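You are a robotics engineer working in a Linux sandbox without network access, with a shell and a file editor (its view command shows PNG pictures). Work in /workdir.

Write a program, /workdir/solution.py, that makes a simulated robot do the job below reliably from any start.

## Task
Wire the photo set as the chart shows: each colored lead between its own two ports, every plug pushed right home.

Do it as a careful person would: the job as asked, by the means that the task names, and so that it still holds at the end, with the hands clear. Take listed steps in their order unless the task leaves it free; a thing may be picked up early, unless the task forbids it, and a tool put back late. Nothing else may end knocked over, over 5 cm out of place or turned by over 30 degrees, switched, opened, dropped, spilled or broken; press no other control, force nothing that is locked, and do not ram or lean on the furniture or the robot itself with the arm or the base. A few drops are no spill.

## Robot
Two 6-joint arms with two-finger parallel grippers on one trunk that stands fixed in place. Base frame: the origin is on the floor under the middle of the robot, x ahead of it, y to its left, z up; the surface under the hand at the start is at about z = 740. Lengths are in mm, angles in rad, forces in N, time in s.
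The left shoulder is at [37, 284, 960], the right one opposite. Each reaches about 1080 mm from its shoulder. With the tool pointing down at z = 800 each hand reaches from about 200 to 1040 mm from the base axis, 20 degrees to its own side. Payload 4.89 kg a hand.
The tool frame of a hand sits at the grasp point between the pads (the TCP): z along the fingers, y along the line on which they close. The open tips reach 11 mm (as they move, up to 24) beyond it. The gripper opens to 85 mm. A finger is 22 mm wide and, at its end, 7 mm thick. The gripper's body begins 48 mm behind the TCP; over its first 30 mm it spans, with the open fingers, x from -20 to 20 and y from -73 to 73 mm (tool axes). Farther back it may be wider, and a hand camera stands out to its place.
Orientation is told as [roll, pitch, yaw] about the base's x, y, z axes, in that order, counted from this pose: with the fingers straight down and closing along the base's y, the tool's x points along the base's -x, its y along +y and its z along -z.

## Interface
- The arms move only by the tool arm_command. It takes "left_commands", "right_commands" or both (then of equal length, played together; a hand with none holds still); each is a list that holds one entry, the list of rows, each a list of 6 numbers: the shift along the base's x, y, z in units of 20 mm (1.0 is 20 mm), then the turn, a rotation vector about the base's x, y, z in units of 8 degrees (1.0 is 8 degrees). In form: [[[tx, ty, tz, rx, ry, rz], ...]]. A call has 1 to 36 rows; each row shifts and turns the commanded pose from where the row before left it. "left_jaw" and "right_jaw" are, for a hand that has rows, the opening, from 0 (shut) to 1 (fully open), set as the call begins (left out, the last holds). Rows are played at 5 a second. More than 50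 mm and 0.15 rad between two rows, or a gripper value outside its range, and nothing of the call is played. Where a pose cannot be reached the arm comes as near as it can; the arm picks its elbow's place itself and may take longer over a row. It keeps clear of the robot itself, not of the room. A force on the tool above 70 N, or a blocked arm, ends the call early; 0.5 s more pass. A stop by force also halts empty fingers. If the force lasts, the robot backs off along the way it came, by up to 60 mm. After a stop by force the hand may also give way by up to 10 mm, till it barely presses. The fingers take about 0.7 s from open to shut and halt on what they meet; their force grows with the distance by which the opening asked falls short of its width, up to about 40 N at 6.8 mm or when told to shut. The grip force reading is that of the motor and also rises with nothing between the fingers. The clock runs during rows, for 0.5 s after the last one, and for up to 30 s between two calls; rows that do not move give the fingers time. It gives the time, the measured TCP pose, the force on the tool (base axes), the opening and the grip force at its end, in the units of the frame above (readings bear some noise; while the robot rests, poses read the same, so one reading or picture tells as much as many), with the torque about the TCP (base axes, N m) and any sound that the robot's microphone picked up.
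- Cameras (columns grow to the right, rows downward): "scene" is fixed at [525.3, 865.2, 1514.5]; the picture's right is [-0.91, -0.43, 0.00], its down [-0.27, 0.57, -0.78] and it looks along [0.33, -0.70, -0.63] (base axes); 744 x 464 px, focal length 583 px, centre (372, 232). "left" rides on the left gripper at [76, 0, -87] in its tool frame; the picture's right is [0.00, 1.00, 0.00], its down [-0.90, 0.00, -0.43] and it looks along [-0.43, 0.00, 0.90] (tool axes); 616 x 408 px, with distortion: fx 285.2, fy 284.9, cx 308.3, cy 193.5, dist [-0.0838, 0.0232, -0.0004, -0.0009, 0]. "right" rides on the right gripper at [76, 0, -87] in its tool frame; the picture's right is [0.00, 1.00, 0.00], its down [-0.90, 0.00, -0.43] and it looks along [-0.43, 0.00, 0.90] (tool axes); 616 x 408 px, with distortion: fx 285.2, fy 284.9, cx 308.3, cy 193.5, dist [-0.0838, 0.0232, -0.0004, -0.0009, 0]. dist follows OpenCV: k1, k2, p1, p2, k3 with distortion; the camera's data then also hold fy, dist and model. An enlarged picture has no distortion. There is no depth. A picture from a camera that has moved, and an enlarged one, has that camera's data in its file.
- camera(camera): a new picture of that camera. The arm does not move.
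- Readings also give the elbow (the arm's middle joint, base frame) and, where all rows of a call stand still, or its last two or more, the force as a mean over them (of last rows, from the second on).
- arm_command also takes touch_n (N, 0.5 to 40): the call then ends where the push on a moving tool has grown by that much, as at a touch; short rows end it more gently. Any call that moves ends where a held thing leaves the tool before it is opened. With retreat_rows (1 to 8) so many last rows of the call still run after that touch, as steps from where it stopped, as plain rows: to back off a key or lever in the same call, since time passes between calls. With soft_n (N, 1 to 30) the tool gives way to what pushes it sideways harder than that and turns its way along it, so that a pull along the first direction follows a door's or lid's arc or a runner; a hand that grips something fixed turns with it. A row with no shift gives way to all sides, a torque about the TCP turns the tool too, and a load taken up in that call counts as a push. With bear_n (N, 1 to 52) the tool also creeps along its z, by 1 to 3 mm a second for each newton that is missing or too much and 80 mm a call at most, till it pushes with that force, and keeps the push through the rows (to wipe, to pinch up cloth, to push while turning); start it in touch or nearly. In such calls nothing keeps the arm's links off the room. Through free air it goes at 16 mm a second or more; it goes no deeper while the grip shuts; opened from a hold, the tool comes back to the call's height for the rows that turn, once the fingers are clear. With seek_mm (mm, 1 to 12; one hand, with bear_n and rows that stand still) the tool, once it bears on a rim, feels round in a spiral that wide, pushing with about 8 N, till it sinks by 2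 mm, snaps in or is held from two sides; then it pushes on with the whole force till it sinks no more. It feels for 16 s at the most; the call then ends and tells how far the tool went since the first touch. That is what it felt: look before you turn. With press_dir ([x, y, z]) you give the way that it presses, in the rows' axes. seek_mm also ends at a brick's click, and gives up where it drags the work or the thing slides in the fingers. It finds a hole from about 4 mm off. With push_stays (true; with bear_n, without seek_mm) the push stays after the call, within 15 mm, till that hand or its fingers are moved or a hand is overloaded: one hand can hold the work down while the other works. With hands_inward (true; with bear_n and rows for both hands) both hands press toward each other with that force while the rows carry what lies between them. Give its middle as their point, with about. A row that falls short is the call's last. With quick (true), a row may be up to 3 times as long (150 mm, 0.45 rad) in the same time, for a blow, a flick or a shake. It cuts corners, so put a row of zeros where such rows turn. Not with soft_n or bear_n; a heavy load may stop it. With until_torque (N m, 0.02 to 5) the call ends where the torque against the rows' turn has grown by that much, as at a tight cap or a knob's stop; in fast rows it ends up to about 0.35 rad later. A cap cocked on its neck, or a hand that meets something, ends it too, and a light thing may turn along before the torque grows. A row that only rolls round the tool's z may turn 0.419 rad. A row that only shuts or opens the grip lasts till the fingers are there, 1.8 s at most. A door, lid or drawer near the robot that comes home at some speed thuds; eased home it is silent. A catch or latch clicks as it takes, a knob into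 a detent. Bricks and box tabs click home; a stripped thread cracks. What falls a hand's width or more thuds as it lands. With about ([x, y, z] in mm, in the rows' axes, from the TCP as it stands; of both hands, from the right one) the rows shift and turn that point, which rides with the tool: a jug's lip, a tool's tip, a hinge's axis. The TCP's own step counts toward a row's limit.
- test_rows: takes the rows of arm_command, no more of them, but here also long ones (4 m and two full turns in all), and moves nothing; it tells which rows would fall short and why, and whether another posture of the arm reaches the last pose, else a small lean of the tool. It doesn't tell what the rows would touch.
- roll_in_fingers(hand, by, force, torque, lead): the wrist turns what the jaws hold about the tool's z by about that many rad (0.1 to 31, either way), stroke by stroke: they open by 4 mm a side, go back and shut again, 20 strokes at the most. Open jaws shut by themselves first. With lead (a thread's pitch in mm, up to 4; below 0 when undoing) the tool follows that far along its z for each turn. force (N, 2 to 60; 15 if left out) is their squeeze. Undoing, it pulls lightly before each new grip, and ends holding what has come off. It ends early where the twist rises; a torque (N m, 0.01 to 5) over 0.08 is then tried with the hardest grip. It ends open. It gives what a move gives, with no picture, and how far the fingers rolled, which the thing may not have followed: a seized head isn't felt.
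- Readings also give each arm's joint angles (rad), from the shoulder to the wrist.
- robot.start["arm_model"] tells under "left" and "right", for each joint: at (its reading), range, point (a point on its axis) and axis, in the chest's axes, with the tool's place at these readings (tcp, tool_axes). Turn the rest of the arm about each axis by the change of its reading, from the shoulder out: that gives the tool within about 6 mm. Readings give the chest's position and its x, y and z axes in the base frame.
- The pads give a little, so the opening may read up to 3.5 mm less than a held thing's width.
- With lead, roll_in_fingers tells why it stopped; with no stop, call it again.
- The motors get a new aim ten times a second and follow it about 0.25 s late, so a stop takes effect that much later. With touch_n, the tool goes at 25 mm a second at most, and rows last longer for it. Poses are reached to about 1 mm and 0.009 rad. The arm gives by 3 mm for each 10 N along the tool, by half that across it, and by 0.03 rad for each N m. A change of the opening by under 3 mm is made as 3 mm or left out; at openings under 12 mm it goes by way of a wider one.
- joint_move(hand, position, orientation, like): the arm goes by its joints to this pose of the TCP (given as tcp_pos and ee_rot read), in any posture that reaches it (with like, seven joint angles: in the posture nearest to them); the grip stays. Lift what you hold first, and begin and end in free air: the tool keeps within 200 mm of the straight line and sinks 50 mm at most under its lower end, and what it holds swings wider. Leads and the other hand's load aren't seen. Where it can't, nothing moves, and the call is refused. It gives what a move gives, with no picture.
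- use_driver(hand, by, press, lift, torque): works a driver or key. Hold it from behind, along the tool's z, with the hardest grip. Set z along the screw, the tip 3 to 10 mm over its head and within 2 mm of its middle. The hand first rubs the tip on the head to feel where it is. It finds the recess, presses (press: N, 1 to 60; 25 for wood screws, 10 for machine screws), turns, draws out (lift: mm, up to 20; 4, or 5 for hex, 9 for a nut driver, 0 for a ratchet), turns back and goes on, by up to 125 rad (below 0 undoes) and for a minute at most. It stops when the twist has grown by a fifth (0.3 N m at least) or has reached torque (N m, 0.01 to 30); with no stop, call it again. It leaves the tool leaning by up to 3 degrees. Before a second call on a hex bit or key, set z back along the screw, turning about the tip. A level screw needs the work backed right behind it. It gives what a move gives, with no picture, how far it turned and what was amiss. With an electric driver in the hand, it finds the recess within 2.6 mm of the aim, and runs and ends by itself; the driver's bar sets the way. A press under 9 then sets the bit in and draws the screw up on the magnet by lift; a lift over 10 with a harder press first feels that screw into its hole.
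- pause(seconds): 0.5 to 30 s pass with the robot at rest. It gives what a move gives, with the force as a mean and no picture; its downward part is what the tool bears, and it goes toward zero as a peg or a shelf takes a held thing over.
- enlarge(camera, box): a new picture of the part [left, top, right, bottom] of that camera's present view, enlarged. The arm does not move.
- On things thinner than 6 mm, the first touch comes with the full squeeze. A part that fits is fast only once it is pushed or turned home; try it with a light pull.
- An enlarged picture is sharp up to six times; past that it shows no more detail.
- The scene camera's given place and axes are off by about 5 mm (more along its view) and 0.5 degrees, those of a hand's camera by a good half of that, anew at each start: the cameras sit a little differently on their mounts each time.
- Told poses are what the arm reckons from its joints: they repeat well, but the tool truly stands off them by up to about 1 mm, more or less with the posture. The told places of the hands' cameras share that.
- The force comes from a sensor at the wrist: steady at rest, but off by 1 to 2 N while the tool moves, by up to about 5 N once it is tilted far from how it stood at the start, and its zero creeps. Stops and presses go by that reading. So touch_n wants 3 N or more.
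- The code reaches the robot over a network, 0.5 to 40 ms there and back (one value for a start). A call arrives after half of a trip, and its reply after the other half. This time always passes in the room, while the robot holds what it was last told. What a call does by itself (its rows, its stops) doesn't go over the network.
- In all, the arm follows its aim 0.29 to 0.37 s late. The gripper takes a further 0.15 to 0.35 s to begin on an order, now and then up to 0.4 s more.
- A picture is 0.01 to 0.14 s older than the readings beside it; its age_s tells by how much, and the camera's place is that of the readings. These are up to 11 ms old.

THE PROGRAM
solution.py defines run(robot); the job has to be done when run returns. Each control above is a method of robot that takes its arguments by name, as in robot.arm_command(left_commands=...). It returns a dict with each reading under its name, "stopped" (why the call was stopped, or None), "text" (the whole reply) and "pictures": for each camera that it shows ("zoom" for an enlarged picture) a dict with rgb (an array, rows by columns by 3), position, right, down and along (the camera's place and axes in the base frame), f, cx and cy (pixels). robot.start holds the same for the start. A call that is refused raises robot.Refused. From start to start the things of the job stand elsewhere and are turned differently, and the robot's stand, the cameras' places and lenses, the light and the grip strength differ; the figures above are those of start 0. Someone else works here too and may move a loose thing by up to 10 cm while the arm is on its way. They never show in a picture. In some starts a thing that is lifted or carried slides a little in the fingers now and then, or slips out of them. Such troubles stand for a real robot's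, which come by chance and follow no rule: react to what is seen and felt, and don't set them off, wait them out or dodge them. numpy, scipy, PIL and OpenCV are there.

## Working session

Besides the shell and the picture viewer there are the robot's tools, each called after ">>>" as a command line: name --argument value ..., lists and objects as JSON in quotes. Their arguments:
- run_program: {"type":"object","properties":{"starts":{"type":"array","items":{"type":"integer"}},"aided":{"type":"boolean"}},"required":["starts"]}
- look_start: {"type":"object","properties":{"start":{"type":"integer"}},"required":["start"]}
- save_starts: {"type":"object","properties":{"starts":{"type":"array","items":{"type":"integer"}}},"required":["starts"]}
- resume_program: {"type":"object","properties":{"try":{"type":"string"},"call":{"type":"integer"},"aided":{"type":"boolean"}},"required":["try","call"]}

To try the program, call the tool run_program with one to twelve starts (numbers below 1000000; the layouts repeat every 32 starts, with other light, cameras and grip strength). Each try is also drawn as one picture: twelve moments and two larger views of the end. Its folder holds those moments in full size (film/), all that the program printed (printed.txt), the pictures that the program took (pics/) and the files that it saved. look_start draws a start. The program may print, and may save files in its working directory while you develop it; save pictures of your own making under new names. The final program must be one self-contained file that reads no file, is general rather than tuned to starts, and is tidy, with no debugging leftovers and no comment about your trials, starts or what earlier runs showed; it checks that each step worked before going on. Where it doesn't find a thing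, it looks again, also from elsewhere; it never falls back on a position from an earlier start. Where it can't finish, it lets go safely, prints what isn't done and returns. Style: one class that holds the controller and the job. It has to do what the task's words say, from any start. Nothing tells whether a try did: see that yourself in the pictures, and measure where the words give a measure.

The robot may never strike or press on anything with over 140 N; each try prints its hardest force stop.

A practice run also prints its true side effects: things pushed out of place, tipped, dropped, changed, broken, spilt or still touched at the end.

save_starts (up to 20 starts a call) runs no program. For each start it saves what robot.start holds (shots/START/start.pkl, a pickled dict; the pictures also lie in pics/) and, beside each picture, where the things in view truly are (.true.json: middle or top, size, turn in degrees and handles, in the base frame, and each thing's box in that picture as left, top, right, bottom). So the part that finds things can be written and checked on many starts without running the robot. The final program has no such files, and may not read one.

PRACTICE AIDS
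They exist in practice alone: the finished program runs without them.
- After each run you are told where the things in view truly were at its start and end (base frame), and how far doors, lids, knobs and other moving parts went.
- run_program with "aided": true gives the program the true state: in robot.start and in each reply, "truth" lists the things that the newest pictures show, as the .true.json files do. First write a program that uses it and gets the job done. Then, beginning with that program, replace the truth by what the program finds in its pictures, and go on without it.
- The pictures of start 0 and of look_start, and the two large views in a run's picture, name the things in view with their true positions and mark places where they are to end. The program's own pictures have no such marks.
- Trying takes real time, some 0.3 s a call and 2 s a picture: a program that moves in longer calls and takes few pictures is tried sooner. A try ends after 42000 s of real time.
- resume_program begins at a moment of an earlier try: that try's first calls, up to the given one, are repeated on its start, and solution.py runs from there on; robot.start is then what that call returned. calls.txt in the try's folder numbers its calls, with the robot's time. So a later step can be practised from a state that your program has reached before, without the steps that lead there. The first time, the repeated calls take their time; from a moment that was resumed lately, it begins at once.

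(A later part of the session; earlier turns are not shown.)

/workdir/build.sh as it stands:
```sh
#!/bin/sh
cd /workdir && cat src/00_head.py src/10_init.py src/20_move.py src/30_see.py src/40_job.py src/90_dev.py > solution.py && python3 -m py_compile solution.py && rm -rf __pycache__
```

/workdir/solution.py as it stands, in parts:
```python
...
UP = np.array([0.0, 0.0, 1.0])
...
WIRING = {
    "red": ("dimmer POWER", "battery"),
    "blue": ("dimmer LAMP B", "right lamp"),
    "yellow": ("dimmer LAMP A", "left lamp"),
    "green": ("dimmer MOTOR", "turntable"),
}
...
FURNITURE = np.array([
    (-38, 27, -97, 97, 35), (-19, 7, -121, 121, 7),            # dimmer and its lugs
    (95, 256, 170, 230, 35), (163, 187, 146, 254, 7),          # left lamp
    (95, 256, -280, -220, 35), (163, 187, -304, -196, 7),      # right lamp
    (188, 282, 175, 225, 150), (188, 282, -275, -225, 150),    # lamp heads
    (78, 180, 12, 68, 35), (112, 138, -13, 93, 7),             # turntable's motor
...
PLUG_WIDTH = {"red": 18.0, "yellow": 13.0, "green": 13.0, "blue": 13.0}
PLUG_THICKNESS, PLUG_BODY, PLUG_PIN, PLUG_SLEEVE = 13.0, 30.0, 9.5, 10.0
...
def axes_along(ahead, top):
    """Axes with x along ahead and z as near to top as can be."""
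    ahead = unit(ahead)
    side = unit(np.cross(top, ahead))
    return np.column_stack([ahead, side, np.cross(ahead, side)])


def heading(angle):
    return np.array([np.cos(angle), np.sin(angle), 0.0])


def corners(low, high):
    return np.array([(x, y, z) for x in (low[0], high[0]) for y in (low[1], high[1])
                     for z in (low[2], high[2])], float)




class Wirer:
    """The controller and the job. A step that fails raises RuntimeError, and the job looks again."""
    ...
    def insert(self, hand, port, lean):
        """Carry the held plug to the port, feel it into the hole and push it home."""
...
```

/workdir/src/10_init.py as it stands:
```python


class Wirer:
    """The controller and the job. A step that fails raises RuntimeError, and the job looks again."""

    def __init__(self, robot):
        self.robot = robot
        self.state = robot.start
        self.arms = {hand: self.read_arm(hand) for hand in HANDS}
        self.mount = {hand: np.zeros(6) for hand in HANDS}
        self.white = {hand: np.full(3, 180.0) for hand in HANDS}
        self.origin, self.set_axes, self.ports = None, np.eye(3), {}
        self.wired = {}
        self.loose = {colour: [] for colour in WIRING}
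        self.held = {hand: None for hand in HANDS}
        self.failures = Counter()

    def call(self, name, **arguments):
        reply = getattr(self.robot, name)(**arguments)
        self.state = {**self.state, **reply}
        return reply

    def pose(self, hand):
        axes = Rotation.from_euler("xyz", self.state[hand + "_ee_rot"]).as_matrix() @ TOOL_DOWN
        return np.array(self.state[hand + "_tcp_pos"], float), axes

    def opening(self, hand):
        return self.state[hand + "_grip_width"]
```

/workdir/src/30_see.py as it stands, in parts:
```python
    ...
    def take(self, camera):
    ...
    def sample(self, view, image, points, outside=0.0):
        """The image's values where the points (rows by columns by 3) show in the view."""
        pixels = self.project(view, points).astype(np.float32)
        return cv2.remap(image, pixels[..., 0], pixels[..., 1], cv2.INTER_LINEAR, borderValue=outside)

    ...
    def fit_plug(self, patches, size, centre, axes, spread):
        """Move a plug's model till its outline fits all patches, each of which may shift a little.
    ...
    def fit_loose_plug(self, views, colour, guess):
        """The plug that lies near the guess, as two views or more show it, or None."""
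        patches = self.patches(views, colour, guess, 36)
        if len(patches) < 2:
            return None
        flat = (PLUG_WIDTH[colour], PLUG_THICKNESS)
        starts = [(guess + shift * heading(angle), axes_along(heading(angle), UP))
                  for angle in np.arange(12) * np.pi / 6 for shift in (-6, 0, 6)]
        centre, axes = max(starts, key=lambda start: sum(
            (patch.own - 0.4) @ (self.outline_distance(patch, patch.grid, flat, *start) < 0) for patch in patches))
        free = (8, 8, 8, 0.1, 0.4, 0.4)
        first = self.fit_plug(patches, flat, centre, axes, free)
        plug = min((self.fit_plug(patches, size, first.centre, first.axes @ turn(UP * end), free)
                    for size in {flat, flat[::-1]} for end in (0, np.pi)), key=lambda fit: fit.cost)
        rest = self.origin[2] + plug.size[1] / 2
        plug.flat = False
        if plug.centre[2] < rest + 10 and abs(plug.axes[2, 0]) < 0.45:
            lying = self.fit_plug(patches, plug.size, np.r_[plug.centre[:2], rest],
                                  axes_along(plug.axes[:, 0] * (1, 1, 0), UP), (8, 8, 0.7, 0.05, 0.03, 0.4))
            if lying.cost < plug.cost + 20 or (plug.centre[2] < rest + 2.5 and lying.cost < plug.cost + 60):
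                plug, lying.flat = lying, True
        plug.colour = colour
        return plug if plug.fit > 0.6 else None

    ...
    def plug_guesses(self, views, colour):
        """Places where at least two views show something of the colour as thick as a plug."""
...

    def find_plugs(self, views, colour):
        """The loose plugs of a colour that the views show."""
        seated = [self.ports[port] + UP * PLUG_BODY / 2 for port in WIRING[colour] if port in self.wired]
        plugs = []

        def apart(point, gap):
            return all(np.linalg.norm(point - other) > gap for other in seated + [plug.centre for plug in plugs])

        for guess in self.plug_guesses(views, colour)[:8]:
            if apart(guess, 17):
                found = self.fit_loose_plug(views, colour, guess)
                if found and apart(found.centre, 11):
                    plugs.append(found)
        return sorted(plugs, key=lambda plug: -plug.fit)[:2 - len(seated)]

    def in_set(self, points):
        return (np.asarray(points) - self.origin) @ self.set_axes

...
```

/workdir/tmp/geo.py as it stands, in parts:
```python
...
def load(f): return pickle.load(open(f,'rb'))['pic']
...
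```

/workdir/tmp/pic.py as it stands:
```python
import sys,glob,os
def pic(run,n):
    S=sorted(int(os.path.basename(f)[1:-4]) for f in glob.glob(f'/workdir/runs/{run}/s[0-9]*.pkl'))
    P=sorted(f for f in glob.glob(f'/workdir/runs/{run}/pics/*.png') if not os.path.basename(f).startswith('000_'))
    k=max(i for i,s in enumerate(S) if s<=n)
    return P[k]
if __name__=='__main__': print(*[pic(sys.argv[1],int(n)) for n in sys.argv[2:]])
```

View /workdir/tmp/v.png

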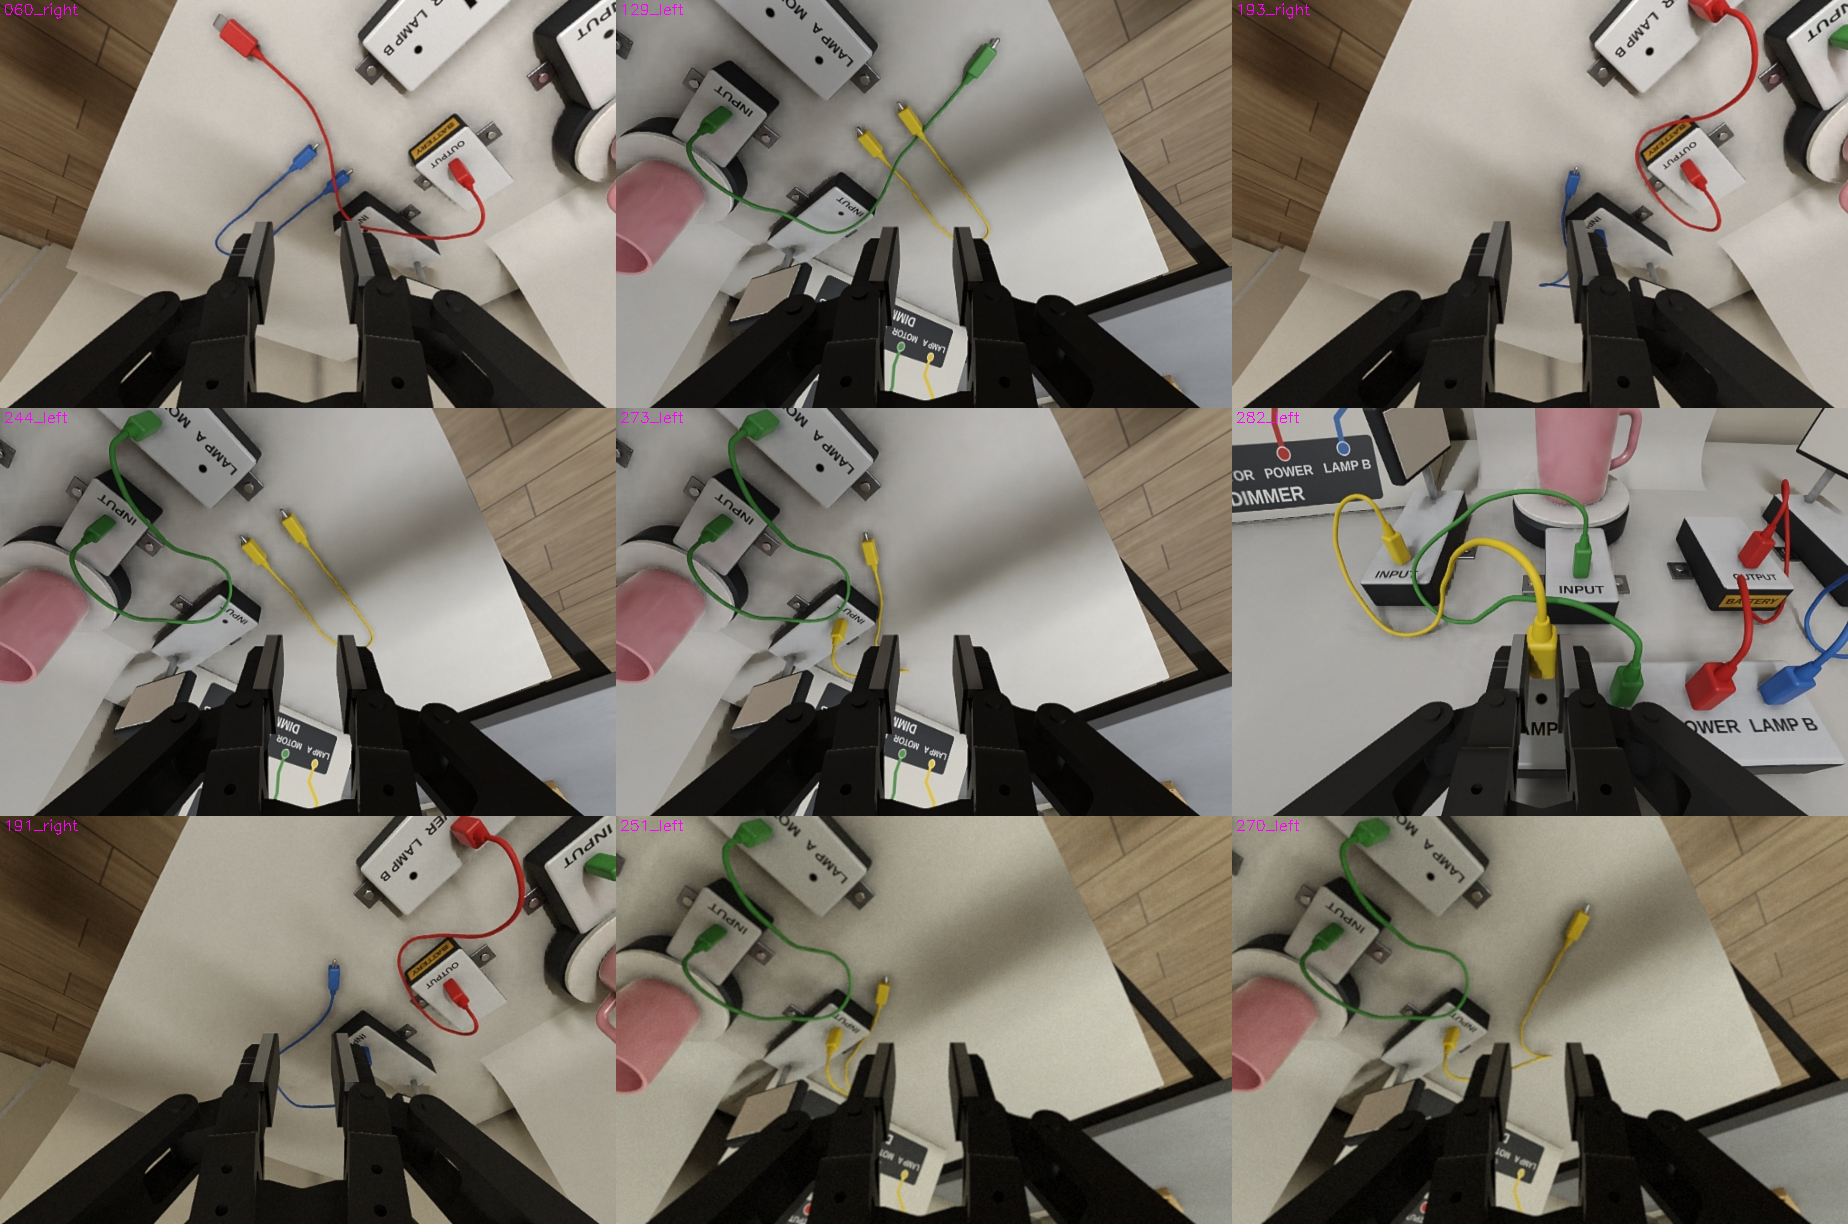

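```bash
cd /workdir; cat tmp/base2.py | head -40; cat runs/013_start0/calls.txt | sed -n 195,210p | cut -c1-150; cat runs/013_start0/pics/060_right.json | head -c 600
```

```text
import numpy as np
from scipy.spatial.transform import Rotation as Rot
def rot(axis,a):
    x,y,z=axis; K=np.array([[0,-z,y],[z,0,-x],[-y,x,0]]); return np.eye(3)+np.sin(a)*K+(1-np.cos(a))*K@K
class Arm:
    def __init__(s,start,h):
        m=start['arm_model'][h]; C=np.array(start['chest axes']).T; o=np.array(start['chest position'])
        s.idx=[0,1,3,4,5,6]
        s.at=np.array(m['at'])[s.idx]; s.rng=np.array(m['range'])[s.idx]
        s.pt=np.array(m['point'])[s.idx]@C.T+o; ax=np.array(m['axis'])[s.idx]@C.T; s.ax=ax/np.linalg.norm(ax,axis=1)[:,None]
        s.tcp=C@np.array(m['tcp'])+o; s.R=C@np.array(m['tool_axes']).T
    def fk(s,q):
        R=np.eye(3);t=np.zeros(3);P=[];A=[]
        for i in range(6):
            P.append(R@s.pt[i]+t);A.append(R@s.ax[i])
            Ri=rot(s.ax[i],q[i]-s.at[i]); t=t+R@(s.pt[i]-Ri@s.pt[i]); R=R@Ri
        return R@s.tcp+t,R@s.R,np.array(P),np.array(A)
    def ik(s,p,R,q):
        q=np.array(q,float)
        for it in range(40):
            p1,R1,P,A=s.fk(q)
            e=np.r_[p-p1,200*Rot.from_matrix(R@R1.T).as_rotvec()]
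            if np.linalg.norm(e)<0.1: return q
            J=np.r_[np.cross(A,p1-P).T,200*A.T]
            dq=np.linalg.solve(J.T@J+4*np.eye(6),J.T@e)
            q+=dq*min(1,0.4/np.abs(dq).max())
        return None
import cv2, pickle
np.set_printoptions(precision=2,suppress=True,linewidth=160)
R0=np.diag([-1.,1.,-1.]); Z=np.array([0,0,1.])
def rpy2R(r): return Rot.from_euler('xyz',r).as_matrix()@R0
class B:
    def __init__(s,robot):
        s.r=robot; s.last=robot.start; s.n=0
        s.A={h:Arm(robot.start if 'arm_model' in robot.start else pickle.load(open('/workdir/shots/0/start.pkl','rb')),h) for h in('left','right')}
    def pose(s,h): return np.array(s.last[h+'_tcp_pos'],float), rpy2R(s.last[h+'_ee_rot'])
    def q(s,h): return np.array(s.last[h+'_joint angles'])[[0,1,3,4,5,6]]
    def play(s,h,path,jaw=None,**k):
        p0,Ra=s.pose(h); rows=[]
        for p,R in path:
195 391.5 s arm_command
196 393.2 s arm_command
197 395.1 s arm_command
198 397.3 s arm_command
199 399.6 s arm_command
200 402.5 s arm_command
201 405.4 s arm_command
202 405.4 s camera
203 408.1 s arm_command
204 408.1 s camera
205 412.4 s arm_command
206 412.4 s camera
207 417.9 s arm_command
208 417.9 s camera
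209 420.4 s arm_command
210 422.5 s arm_command
{"position": [678.2, -102.0, 1026.0], "right": [0.7662, 0.6426, -0.0037], "down": [0.4885, -0.5787, 0.653], "along": [0.4174, -0.5022, -0.7573], "f": 285.2, "cx": 308.3, "cy": 193.5, "fy": 284.9, "dist": [-0.0838, 0.0232, -0.0004, -0.0009, 0], "model": "radial", "age_s": 0.031}
```

>>> save_starts --starts '[32,33,34,66,1002]'

```text
shots/32: start.pkl, pics/000_scene.true.json, pics/000_right.true.json, pics/000_left.true.json
shots/33: start.pkl, pics/000_scene.true.json, pics/000_right.true.json, pics/000_left.true.json
shots/34: start.pkl, pics/000_scene.true.json, pics/000_right.true.json, pics/000_left.true.json
shots/66: start.pkl, pics/000_scene.true.json, pics/000_right.true.json, pics/000_left.true.json
shots/1002: start.pkl, pics/000_scene.true.json, pics/000_right.true.json, pics/000_left.true.json
```

```bash
cd /workdir; python3 - <<'E'
import json,pickle
for s in (0,32,1,33,2,34,66,10,1002):
    T={}
    for c in ('scene','left','right'):
        d=json.load(open(f'shots/{s}/pics/000_{c}.true.json'))
        for t in (d if isinstance(d,list) else d.get('things',d)):
            T.setdefault(t['name'],set()).add(tuple(t.get('centre',t.get('top',()))))
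    st=pickle.load(open(f'shots/{s}/start.pkl','rb'))
    print(s, st['left_tcp_pos'], st['chest position'], {k:sorted(v) for k,v in T.items() if k in('yellow plug','red plug')}, list(T)if s==0 else '')
E
```

```text
0 [521.3, 205.7, 1089.3] [-0.1, 0.1, 959.9] {'yellow plug': [(775.0, 147.0, 746.0), (829.0, 139.0, 746.0)], 'red plug': [(652.0, -187.0, 746.0), (705.0, -193.0, 746.0)]} ['yellow lead', 'yellow plug', 'green lead', 'green plug', 'red lead', 'red plug', 'blue lead', 'blue plug']
32 [654.0, 223.7, 1036.3] [-0.0, 0.0, 960.1] {'yellow plug': [(775.0, 147.0, 746.0), (829.0, 139.0, 746.0)], 'red plug': [(652.0, -187.0, 746.0), (705.0, -193.0, 746.0)]} 
1 [683.2, 254.5, 1045.0] [0.0, -0.0, 959.9] {'yellow plug': [(829.0, 172.0, 746.0), (881.0, 160.0, 746.0)], 'red plug': [(649.0, -176.0, 746.0), (700.0, -194.0, 746.0)]} 
33 [627.1, 297.8, 1059.8] [-0.1, -0.0, 959.9] {'yellow plug': [(829.0, 172.0, 746.0), (881.0, 160.0, 746.0)], 'red plug': [(649.0, -176.0, 746.0), (700.0, -194.0, 746.0)]} 
2 [608.4, 389.3, 1045.7] [0.1, -0.1, 959.9] {'yellow plug': [(843.0, 294.0, 746.0), (896.0, 283.0, 746.0)], 'red plug': [(696.0, -75.0, 746.0), (750.0, -77.0, 746.0)]} 
34 [515.4, 391.9, 1012.2] [0.0, 0.2, 959.9] {'yellow plug': [(843.0, 294.0, 746.0), (896.0, 283.0, 746.0)], 'red plug': [(696.0, -75.0, 746.0), (750.0, -77.0, 746.0)]} 
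66 [616.6, 312.9, 1064.3] [-0.0, -0.1, 960.0] {'yellow plug': [(843.0, 294.0, 746.0), (896.0, 283.0, 746.0)], 'red plug': [(696.0, -75.0, 746.0), (750.0, -77.0, 746.0)]} 
10 [612.8, 289.9, 993.8] [-0.1, -0.0, 959.9] {'yellow plug': [(799.0, 201.0, 746.0), (852.0, 213.0, 746.0)], 'red plug': [(670.0, -191.0, 746.0), (721.0, -171.0, 746.0)]} 
1002 [537.1, 161.3, 1076.1] [-0.1, 0.0, 960.1] {'yellow plug': [(799.0, 201.0, 746.0), (852.0, 213.0, 746.0)], 'red plug': [(670.0, -191.0, 746.0), (721.0, -171.0, 746.0)]} 
```

```bash
cd /workdir; python3 - <<'E'
import re
s=open('src/30_see.py').read()
old=s[s.index("    def find_plugs(self, views, colour):"):s.index("    def in_set(self, points):")]
new='''    def fit_standing_plug(self, views, colour, port):
        """The plug that stands in the port, with how proud of its seat it is, or None."""
        home = self.ports[port] + UP * PLUG_BODY / 2
        patches = self.patches(views, colour, home, 30)
        if len(patches) < 2:
            return None
        size = (PLUG_WIDTH[colour], PLUG_THICKNESS)
        roll, leans = (0.3, np.arange(3) * np.pi / 6) if size[0] == size[1] else (0.03, [np.pi / 2])
        plug = min((self.fit_plug(patches, size, home + 2 * UP, axes_along(-UP, self.set_axes @ heading(lean)),
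                                  (5, 0.4, 0.4, roll, 0.03, 0.03)) for lean in leans), key=lambda fit: fit.cost)
        plug.colour, plug.flat, plug.port, plug.proud = colour, False, port, plug.centre[2] - home[2]
        return plug if plug.fit > 0.6 and np.linalg.norm((plug.centre - home)[:2]) < 4 and plug.proud > -4 else None

    def shows(self, views, point):
        """Whether two of the views have the point in plain sight."""
        around = np.array([point + corners((-10, -10, -15), (10, 10, 15))])
        return sum(self.masks(view) and self.sample(view, view.hidden, around, outside=1.0).max() < 0.5 for view in views) >= 2

    def find_plugs(self, views, colour):
        """The loose plugs of a colour that the views show."""
        seated = [self.ports[port] + UP * PLUG_BODY / 2 for port in WIRING[colour] if port in self.wired]
        plugs = []

        def apart(point, gap):
            return all(np.linalg.norm(point - other) > gap for other in seated + [plug.centre for plug in plugs])

        for guess in self.plug_guesses(views, colour)[:8]:
            if apart(guess, 17):
                found = self.fit_loose_plug(views, colour, guess)
                if found and apart(found.centre, 11):
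                    plugs.append(found)
        return sorted(plugs, key=lambda plug: -plug.fit)[:2 - len(seated)]

    def find_cord(self, views, colour):
        """Points of the colour's cord, a few mm apart: where all views that see the place show the colour."""
        masks = [(self.masks(view)[colour] > 0.35).astype(np.uint8) for view in views]
        gaps = [cv2.distanceTransform(1 - mask, cv2.DIST_L2, 5) for mask in masks]
        heights = self.origin[2] + np.arange(2, 150, 1.5)
        cord = np.zeros((0, 3))
        for view, mask in zip(views, masks):
            depth = cv2.distanceTransform(mask, cv2.DIST_L2, 5)
            rows, columns = np.nonzero((depth > 0) & (depth == ndimage.maximum_filter(depth, 3)))
            if not len(rows):
                continue
            rays = self.rays(view, np.column_stack([columns, rows])[::1 + len(rows) // 3000])
            points = view.at + rays[:, None] * ((heights - view.at[2]) / np.minimum(rays[:, 2:], -0.05))[..., None]
            votes, misses = 0, 0
            for other, gap in zip(views, gaps):
                visible = self.sample(other, other.hidden, points, outside=1.0) < 0.5
                off = self.sample(other, gap, points, outside=99.0)
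                votes, misses = votes + (off < 1.2), misses + (visible & (off >= 1.2))
            score = np.where((votes >= 2) & (misses == 0), votes - 0.001 * np.arange(len(heights)), 0)
            cord = np.vstack([cord, points[np.arange(len(points)), score.argmax(axis=1)][score.max(axis=1) > 2]])
        return cord[np.unique(np.round(cord / 5), axis=0, return_index=True)[1]]

'''
s=s.replace(old,new)
s=s.replace("        plug.colour = colour\n        return plug if plug.fit > 0.6 else None","        plug.colour, plug.port = colour, None\n        return plug if plug.fit > 0.6 else None")
open('src/30_see.py','w').write(s)
E
./build.sh; cat > tmp/off.py <<'E'
import sys,pickle,glob,os,cv2,numpy as np,time
sys.path.insert(0,'/workdir'); sys.path.insert(0,'/workdir/tmp'); sys.dont_write_bytecode=True
from solution import *
from pic import pic
def calls(run): return sorted(int(os.path.basename(f)[1:-4]) for f in glob.glob(f'/workdir/runs/{run}/s[0-9]*.pkl'))
def load(run,ns):
    start=pickle.load(open(f"/workdir/shots/{int(run.split('start')[1])%32}/start.pkl",'rb'))
    j=Wirer(SimpleNamespace(start=start)); j.note=print; j.probe=lambda *a:None
    views=[]
    for n in ns:
        rec=pickle.load(open(f'/workdir/runs/{run}/s{n:03d}.pkl','rb'))
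        state,pics,j.mount,j.origin,j.set_axes,j.ports,j.wired,j.held=rec[:8]
        (cam,p),=pics.items(); p=dict(p,rgb=cv2.imread(pic(run,n))[...,::-1].copy())
        def call(name,**k): j.state=dict(state,pictures={cam:p})
        j.call=call
        views.append(j.take(cam))
    return j,views
E
cat > tmp/tc.py <<'E'
from off import *
outs=[]
for run,n in [('013_start0',103),('013_start0',233),('013_start0',160),('013_start3',212),('013_start1',128),('013_start1',184)]:
    cs=[c for c in calls(run) if c<=n+2]; 
    if n+2 in cs: n+=2
    cs=[c for c in cs if c<=n][-3:]
    j,views=load(run,cs)
    img=np.full((450,600,3),255,np.uint8); side=np.full((160,600,3),255,np.uint8)
    for a,b,c,d,h in FURNITURE.astype(int): cv2.rectangle(img,(300-c,280-a),(300-d,280-b),(160,160,160))
    t=time.time()
    for col,bgr in dict(red=(0,0,255),green=(0,160,0),blue=(255,0,0),yellow=(0,190,220)).items():
        P=j.in_set(j.find_cord(views,col))
        for x,y,z in P:
            cv2.circle(img,(int(300-y),int(280-x)),1+int(z/40),bgr,-1); cv2.circle(side,(int(300-y),int(155-z)),1,bgr,-1)
        for port in WIRING[col]:
            p=j.fit_standing_plug(views,col,port)
            if p or port in j.wired: print(run,n,port,port in j.wired,j.shows(views,j.ports[port]+UP*15),p and (round(p.proud,1),round(p.fit,2)))
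    print('t',time.time()-t)
    outs.append(np.vstack([img,side]))
cv2.imwrite('v.png',np.vstack([np.hstack(outs[:3]),np.hstack(outs[3:])]))
E
cd tmp; python3 tc.py
```

```text
013_start0 105 dimmer POWER True False None
013_start0 105 battery True False None
013_start0 105 turntable True False (np.float64(0.8), np.float64(0.93))
t 0.2892727851867676
013_start0 235 dimmer POWER True False None
013_start0 235 battery True False (np.float64(2.1), np.float64(0.93))
013_start0 235 dimmer MOTOR True False None
013_start0 235 turntable True False (np.float64(0.7), np.float64(0.92))
013_start0 235 dimmer LAMP B True False None
013_start0 235 right lamp True False None
013_start0 235 left lamp True True (np.float64(0.8), np.float64(0.93))
t 0.6381442546844482
013_start0 162 dimmer POWER True False None
013_start0 162 battery True False (np.float64(-0.4), np.float64(0.95))
013_start0 162 dimmer MOTOR True False None
013_start0 162 turntable True False (np.float64(0.8), np.float64(0.94))
013_start0 162 right lamp True False (np.float64(-0.3), np.float64(0.93))
t 0.44860053062438965
013_start3 214 dimmer POWER True False None
013_start3 214 battery True False None
013_start3 214 dimmer MOTOR True False None
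013_start3 214 turntable True False (np.float64(0.6), np.float64(0.88))
013_start3 214 dimmer LAMP B True False None
013_start3 214 right lamp True False None
013_start3 214 left lamp True True (np.float64(0.6), np.float64(0.66))
t 0.4696676731109619
013_start1 130 dimmer POWER True False (np.float64(-2.1), np.float64(0.94))
013_start1 130 battery True True (np.float64(-1.1), np.float64(0.94))
013_start1 130 dimmer MOTOR True False None
013_start1 130 turntable True False (np.float64(0.7), np.float64(0.93))
t 0.44034719467163086
013_start1 186 dimmer POWER True False None
013_start1 186 battery True False None
013_start1 186 dimmer MOTOR True False None
013_start1 186 turntable True False (np.float64(0.4), np.float64(0.94))
013_start1 186 dimmer LAMP B True False None
013_start1 186 right lamp True False None
t 0.42563867568969727
```

View /workdir/tmp/v.png

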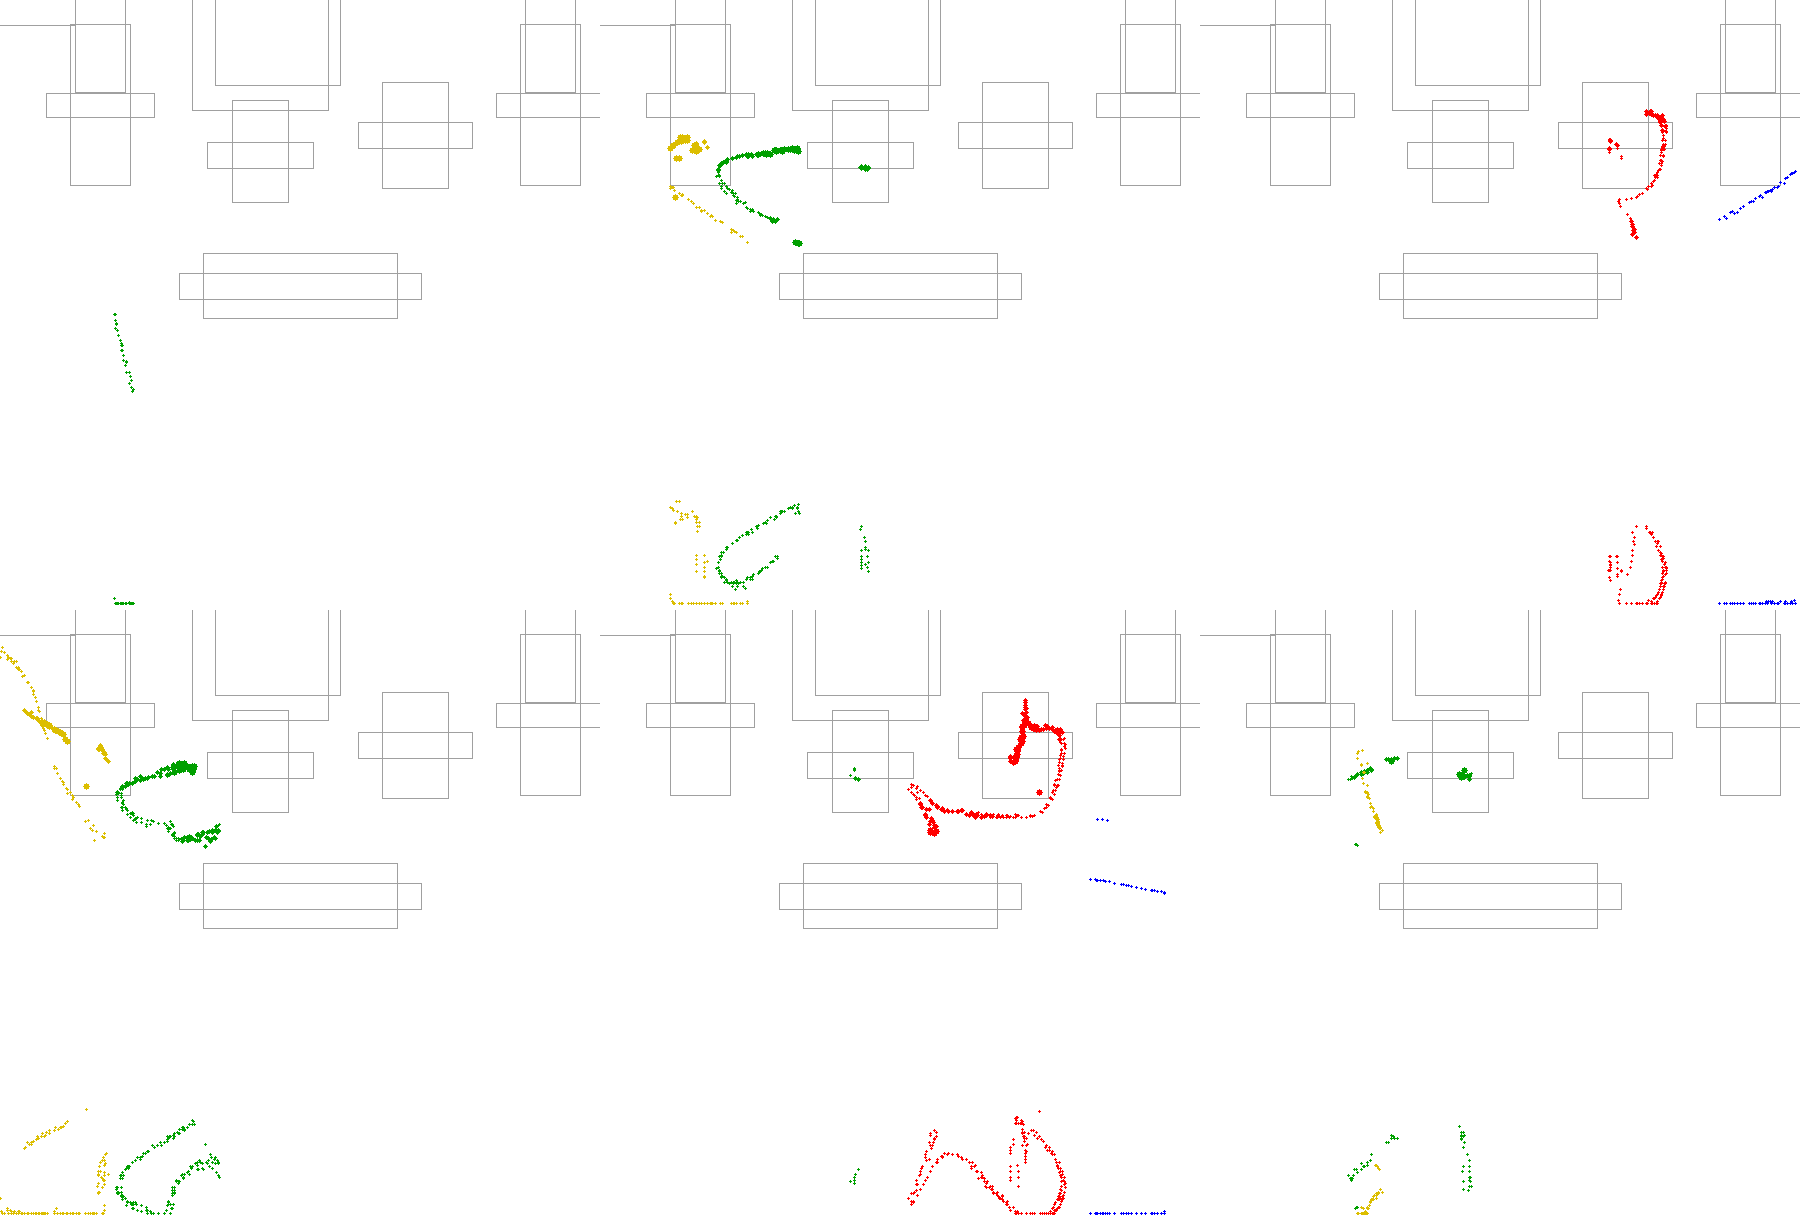

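```bash
cd /workdir; sed -i 's/\[score.max(axis=1) > 2\]/[score.max(axis=1) > 1]/' src/30_see.py; ./build.sh; cd tmp; sed -i '/if n+2 in cs/d' tc.py; sed -i "s/('013_start1',184)/('013_start1',186)/; s/('013_start1',128)/('013_start1',128)/" tc.py; python3 tc.py | grep -v "False None"; python3 -c "
import cv2; a=cv2.imread('v.png'); cv2.imwrite('v.png',cv2.resize(a,None,fx=.75,fy=.75,interpolation=cv2.INTER_AREA))"
```

```text
013_start0 103 dimmer POWER True False (np.float64(0.5), np.float64(0.88))
013_start0 103 battery True True (np.float64(2.1), np.float64(0.9))
013_start0 103 turntable True True (np.float64(0.5), np.float64(0.91))
t 0.49500417709350586
013_start0 233 battery True True (np.float64(2.6), np.float64(0.9))
013_start0 233 dimmer MOTOR True False (np.float64(1.9), np.float64(0.91))
013_start0 233 turntable True True (np.float64(0.4), np.float64(0.91))
013_start0 233 dimmer LAMP B True False (np.float64(0.3), np.float64(0.94))
013_start0 233 left lamp True True (np.float64(0.6), np.float64(0.93))
t 0.966627836227417
013_start0 160 dimmer POWER True False (np.float64(-2.7), np.float64(0.92))
013_start0 160 battery True False (np.float64(0.7), np.float64(0.91))
013_start0 160 turntable True True (np.float64(0.4), np.float64(0.92))
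013_start0 160 right lamp True False (np.float64(-0.3), np.float64(0.93))
t 0.6120305061340332
013_start3 212 battery True True (np.float64(2.8), np.float64(0.85))
013_start3 212 dimmer MOTOR True False (np.float64(0.5), np.float64(0.9))
013_start3 212 turntable True True (np.float64(0.3), np.float64(0.89))
013_start3 212 dimmer LAMP B True False (np.float64(-0.7), np.float64(0.94))
013_start3 212 left lamp True True (np.float64(0.7), np.float64(0.93))
t 0.976377010345459
013_start1 128 dimmer POWER True False (np.float64(-1.1), np.float64(0.93))
013_start1 128 battery True False (np.float64(0.7), np.float64(0.95))
013_start1 128 turntable True True (np.float64(1.4), np.float64(0.91))
t 0.4885118007659912
013_start1 186 turntable True False (np.float64(0.4), np.float64(0.94))
t 0.4594302177429199
```

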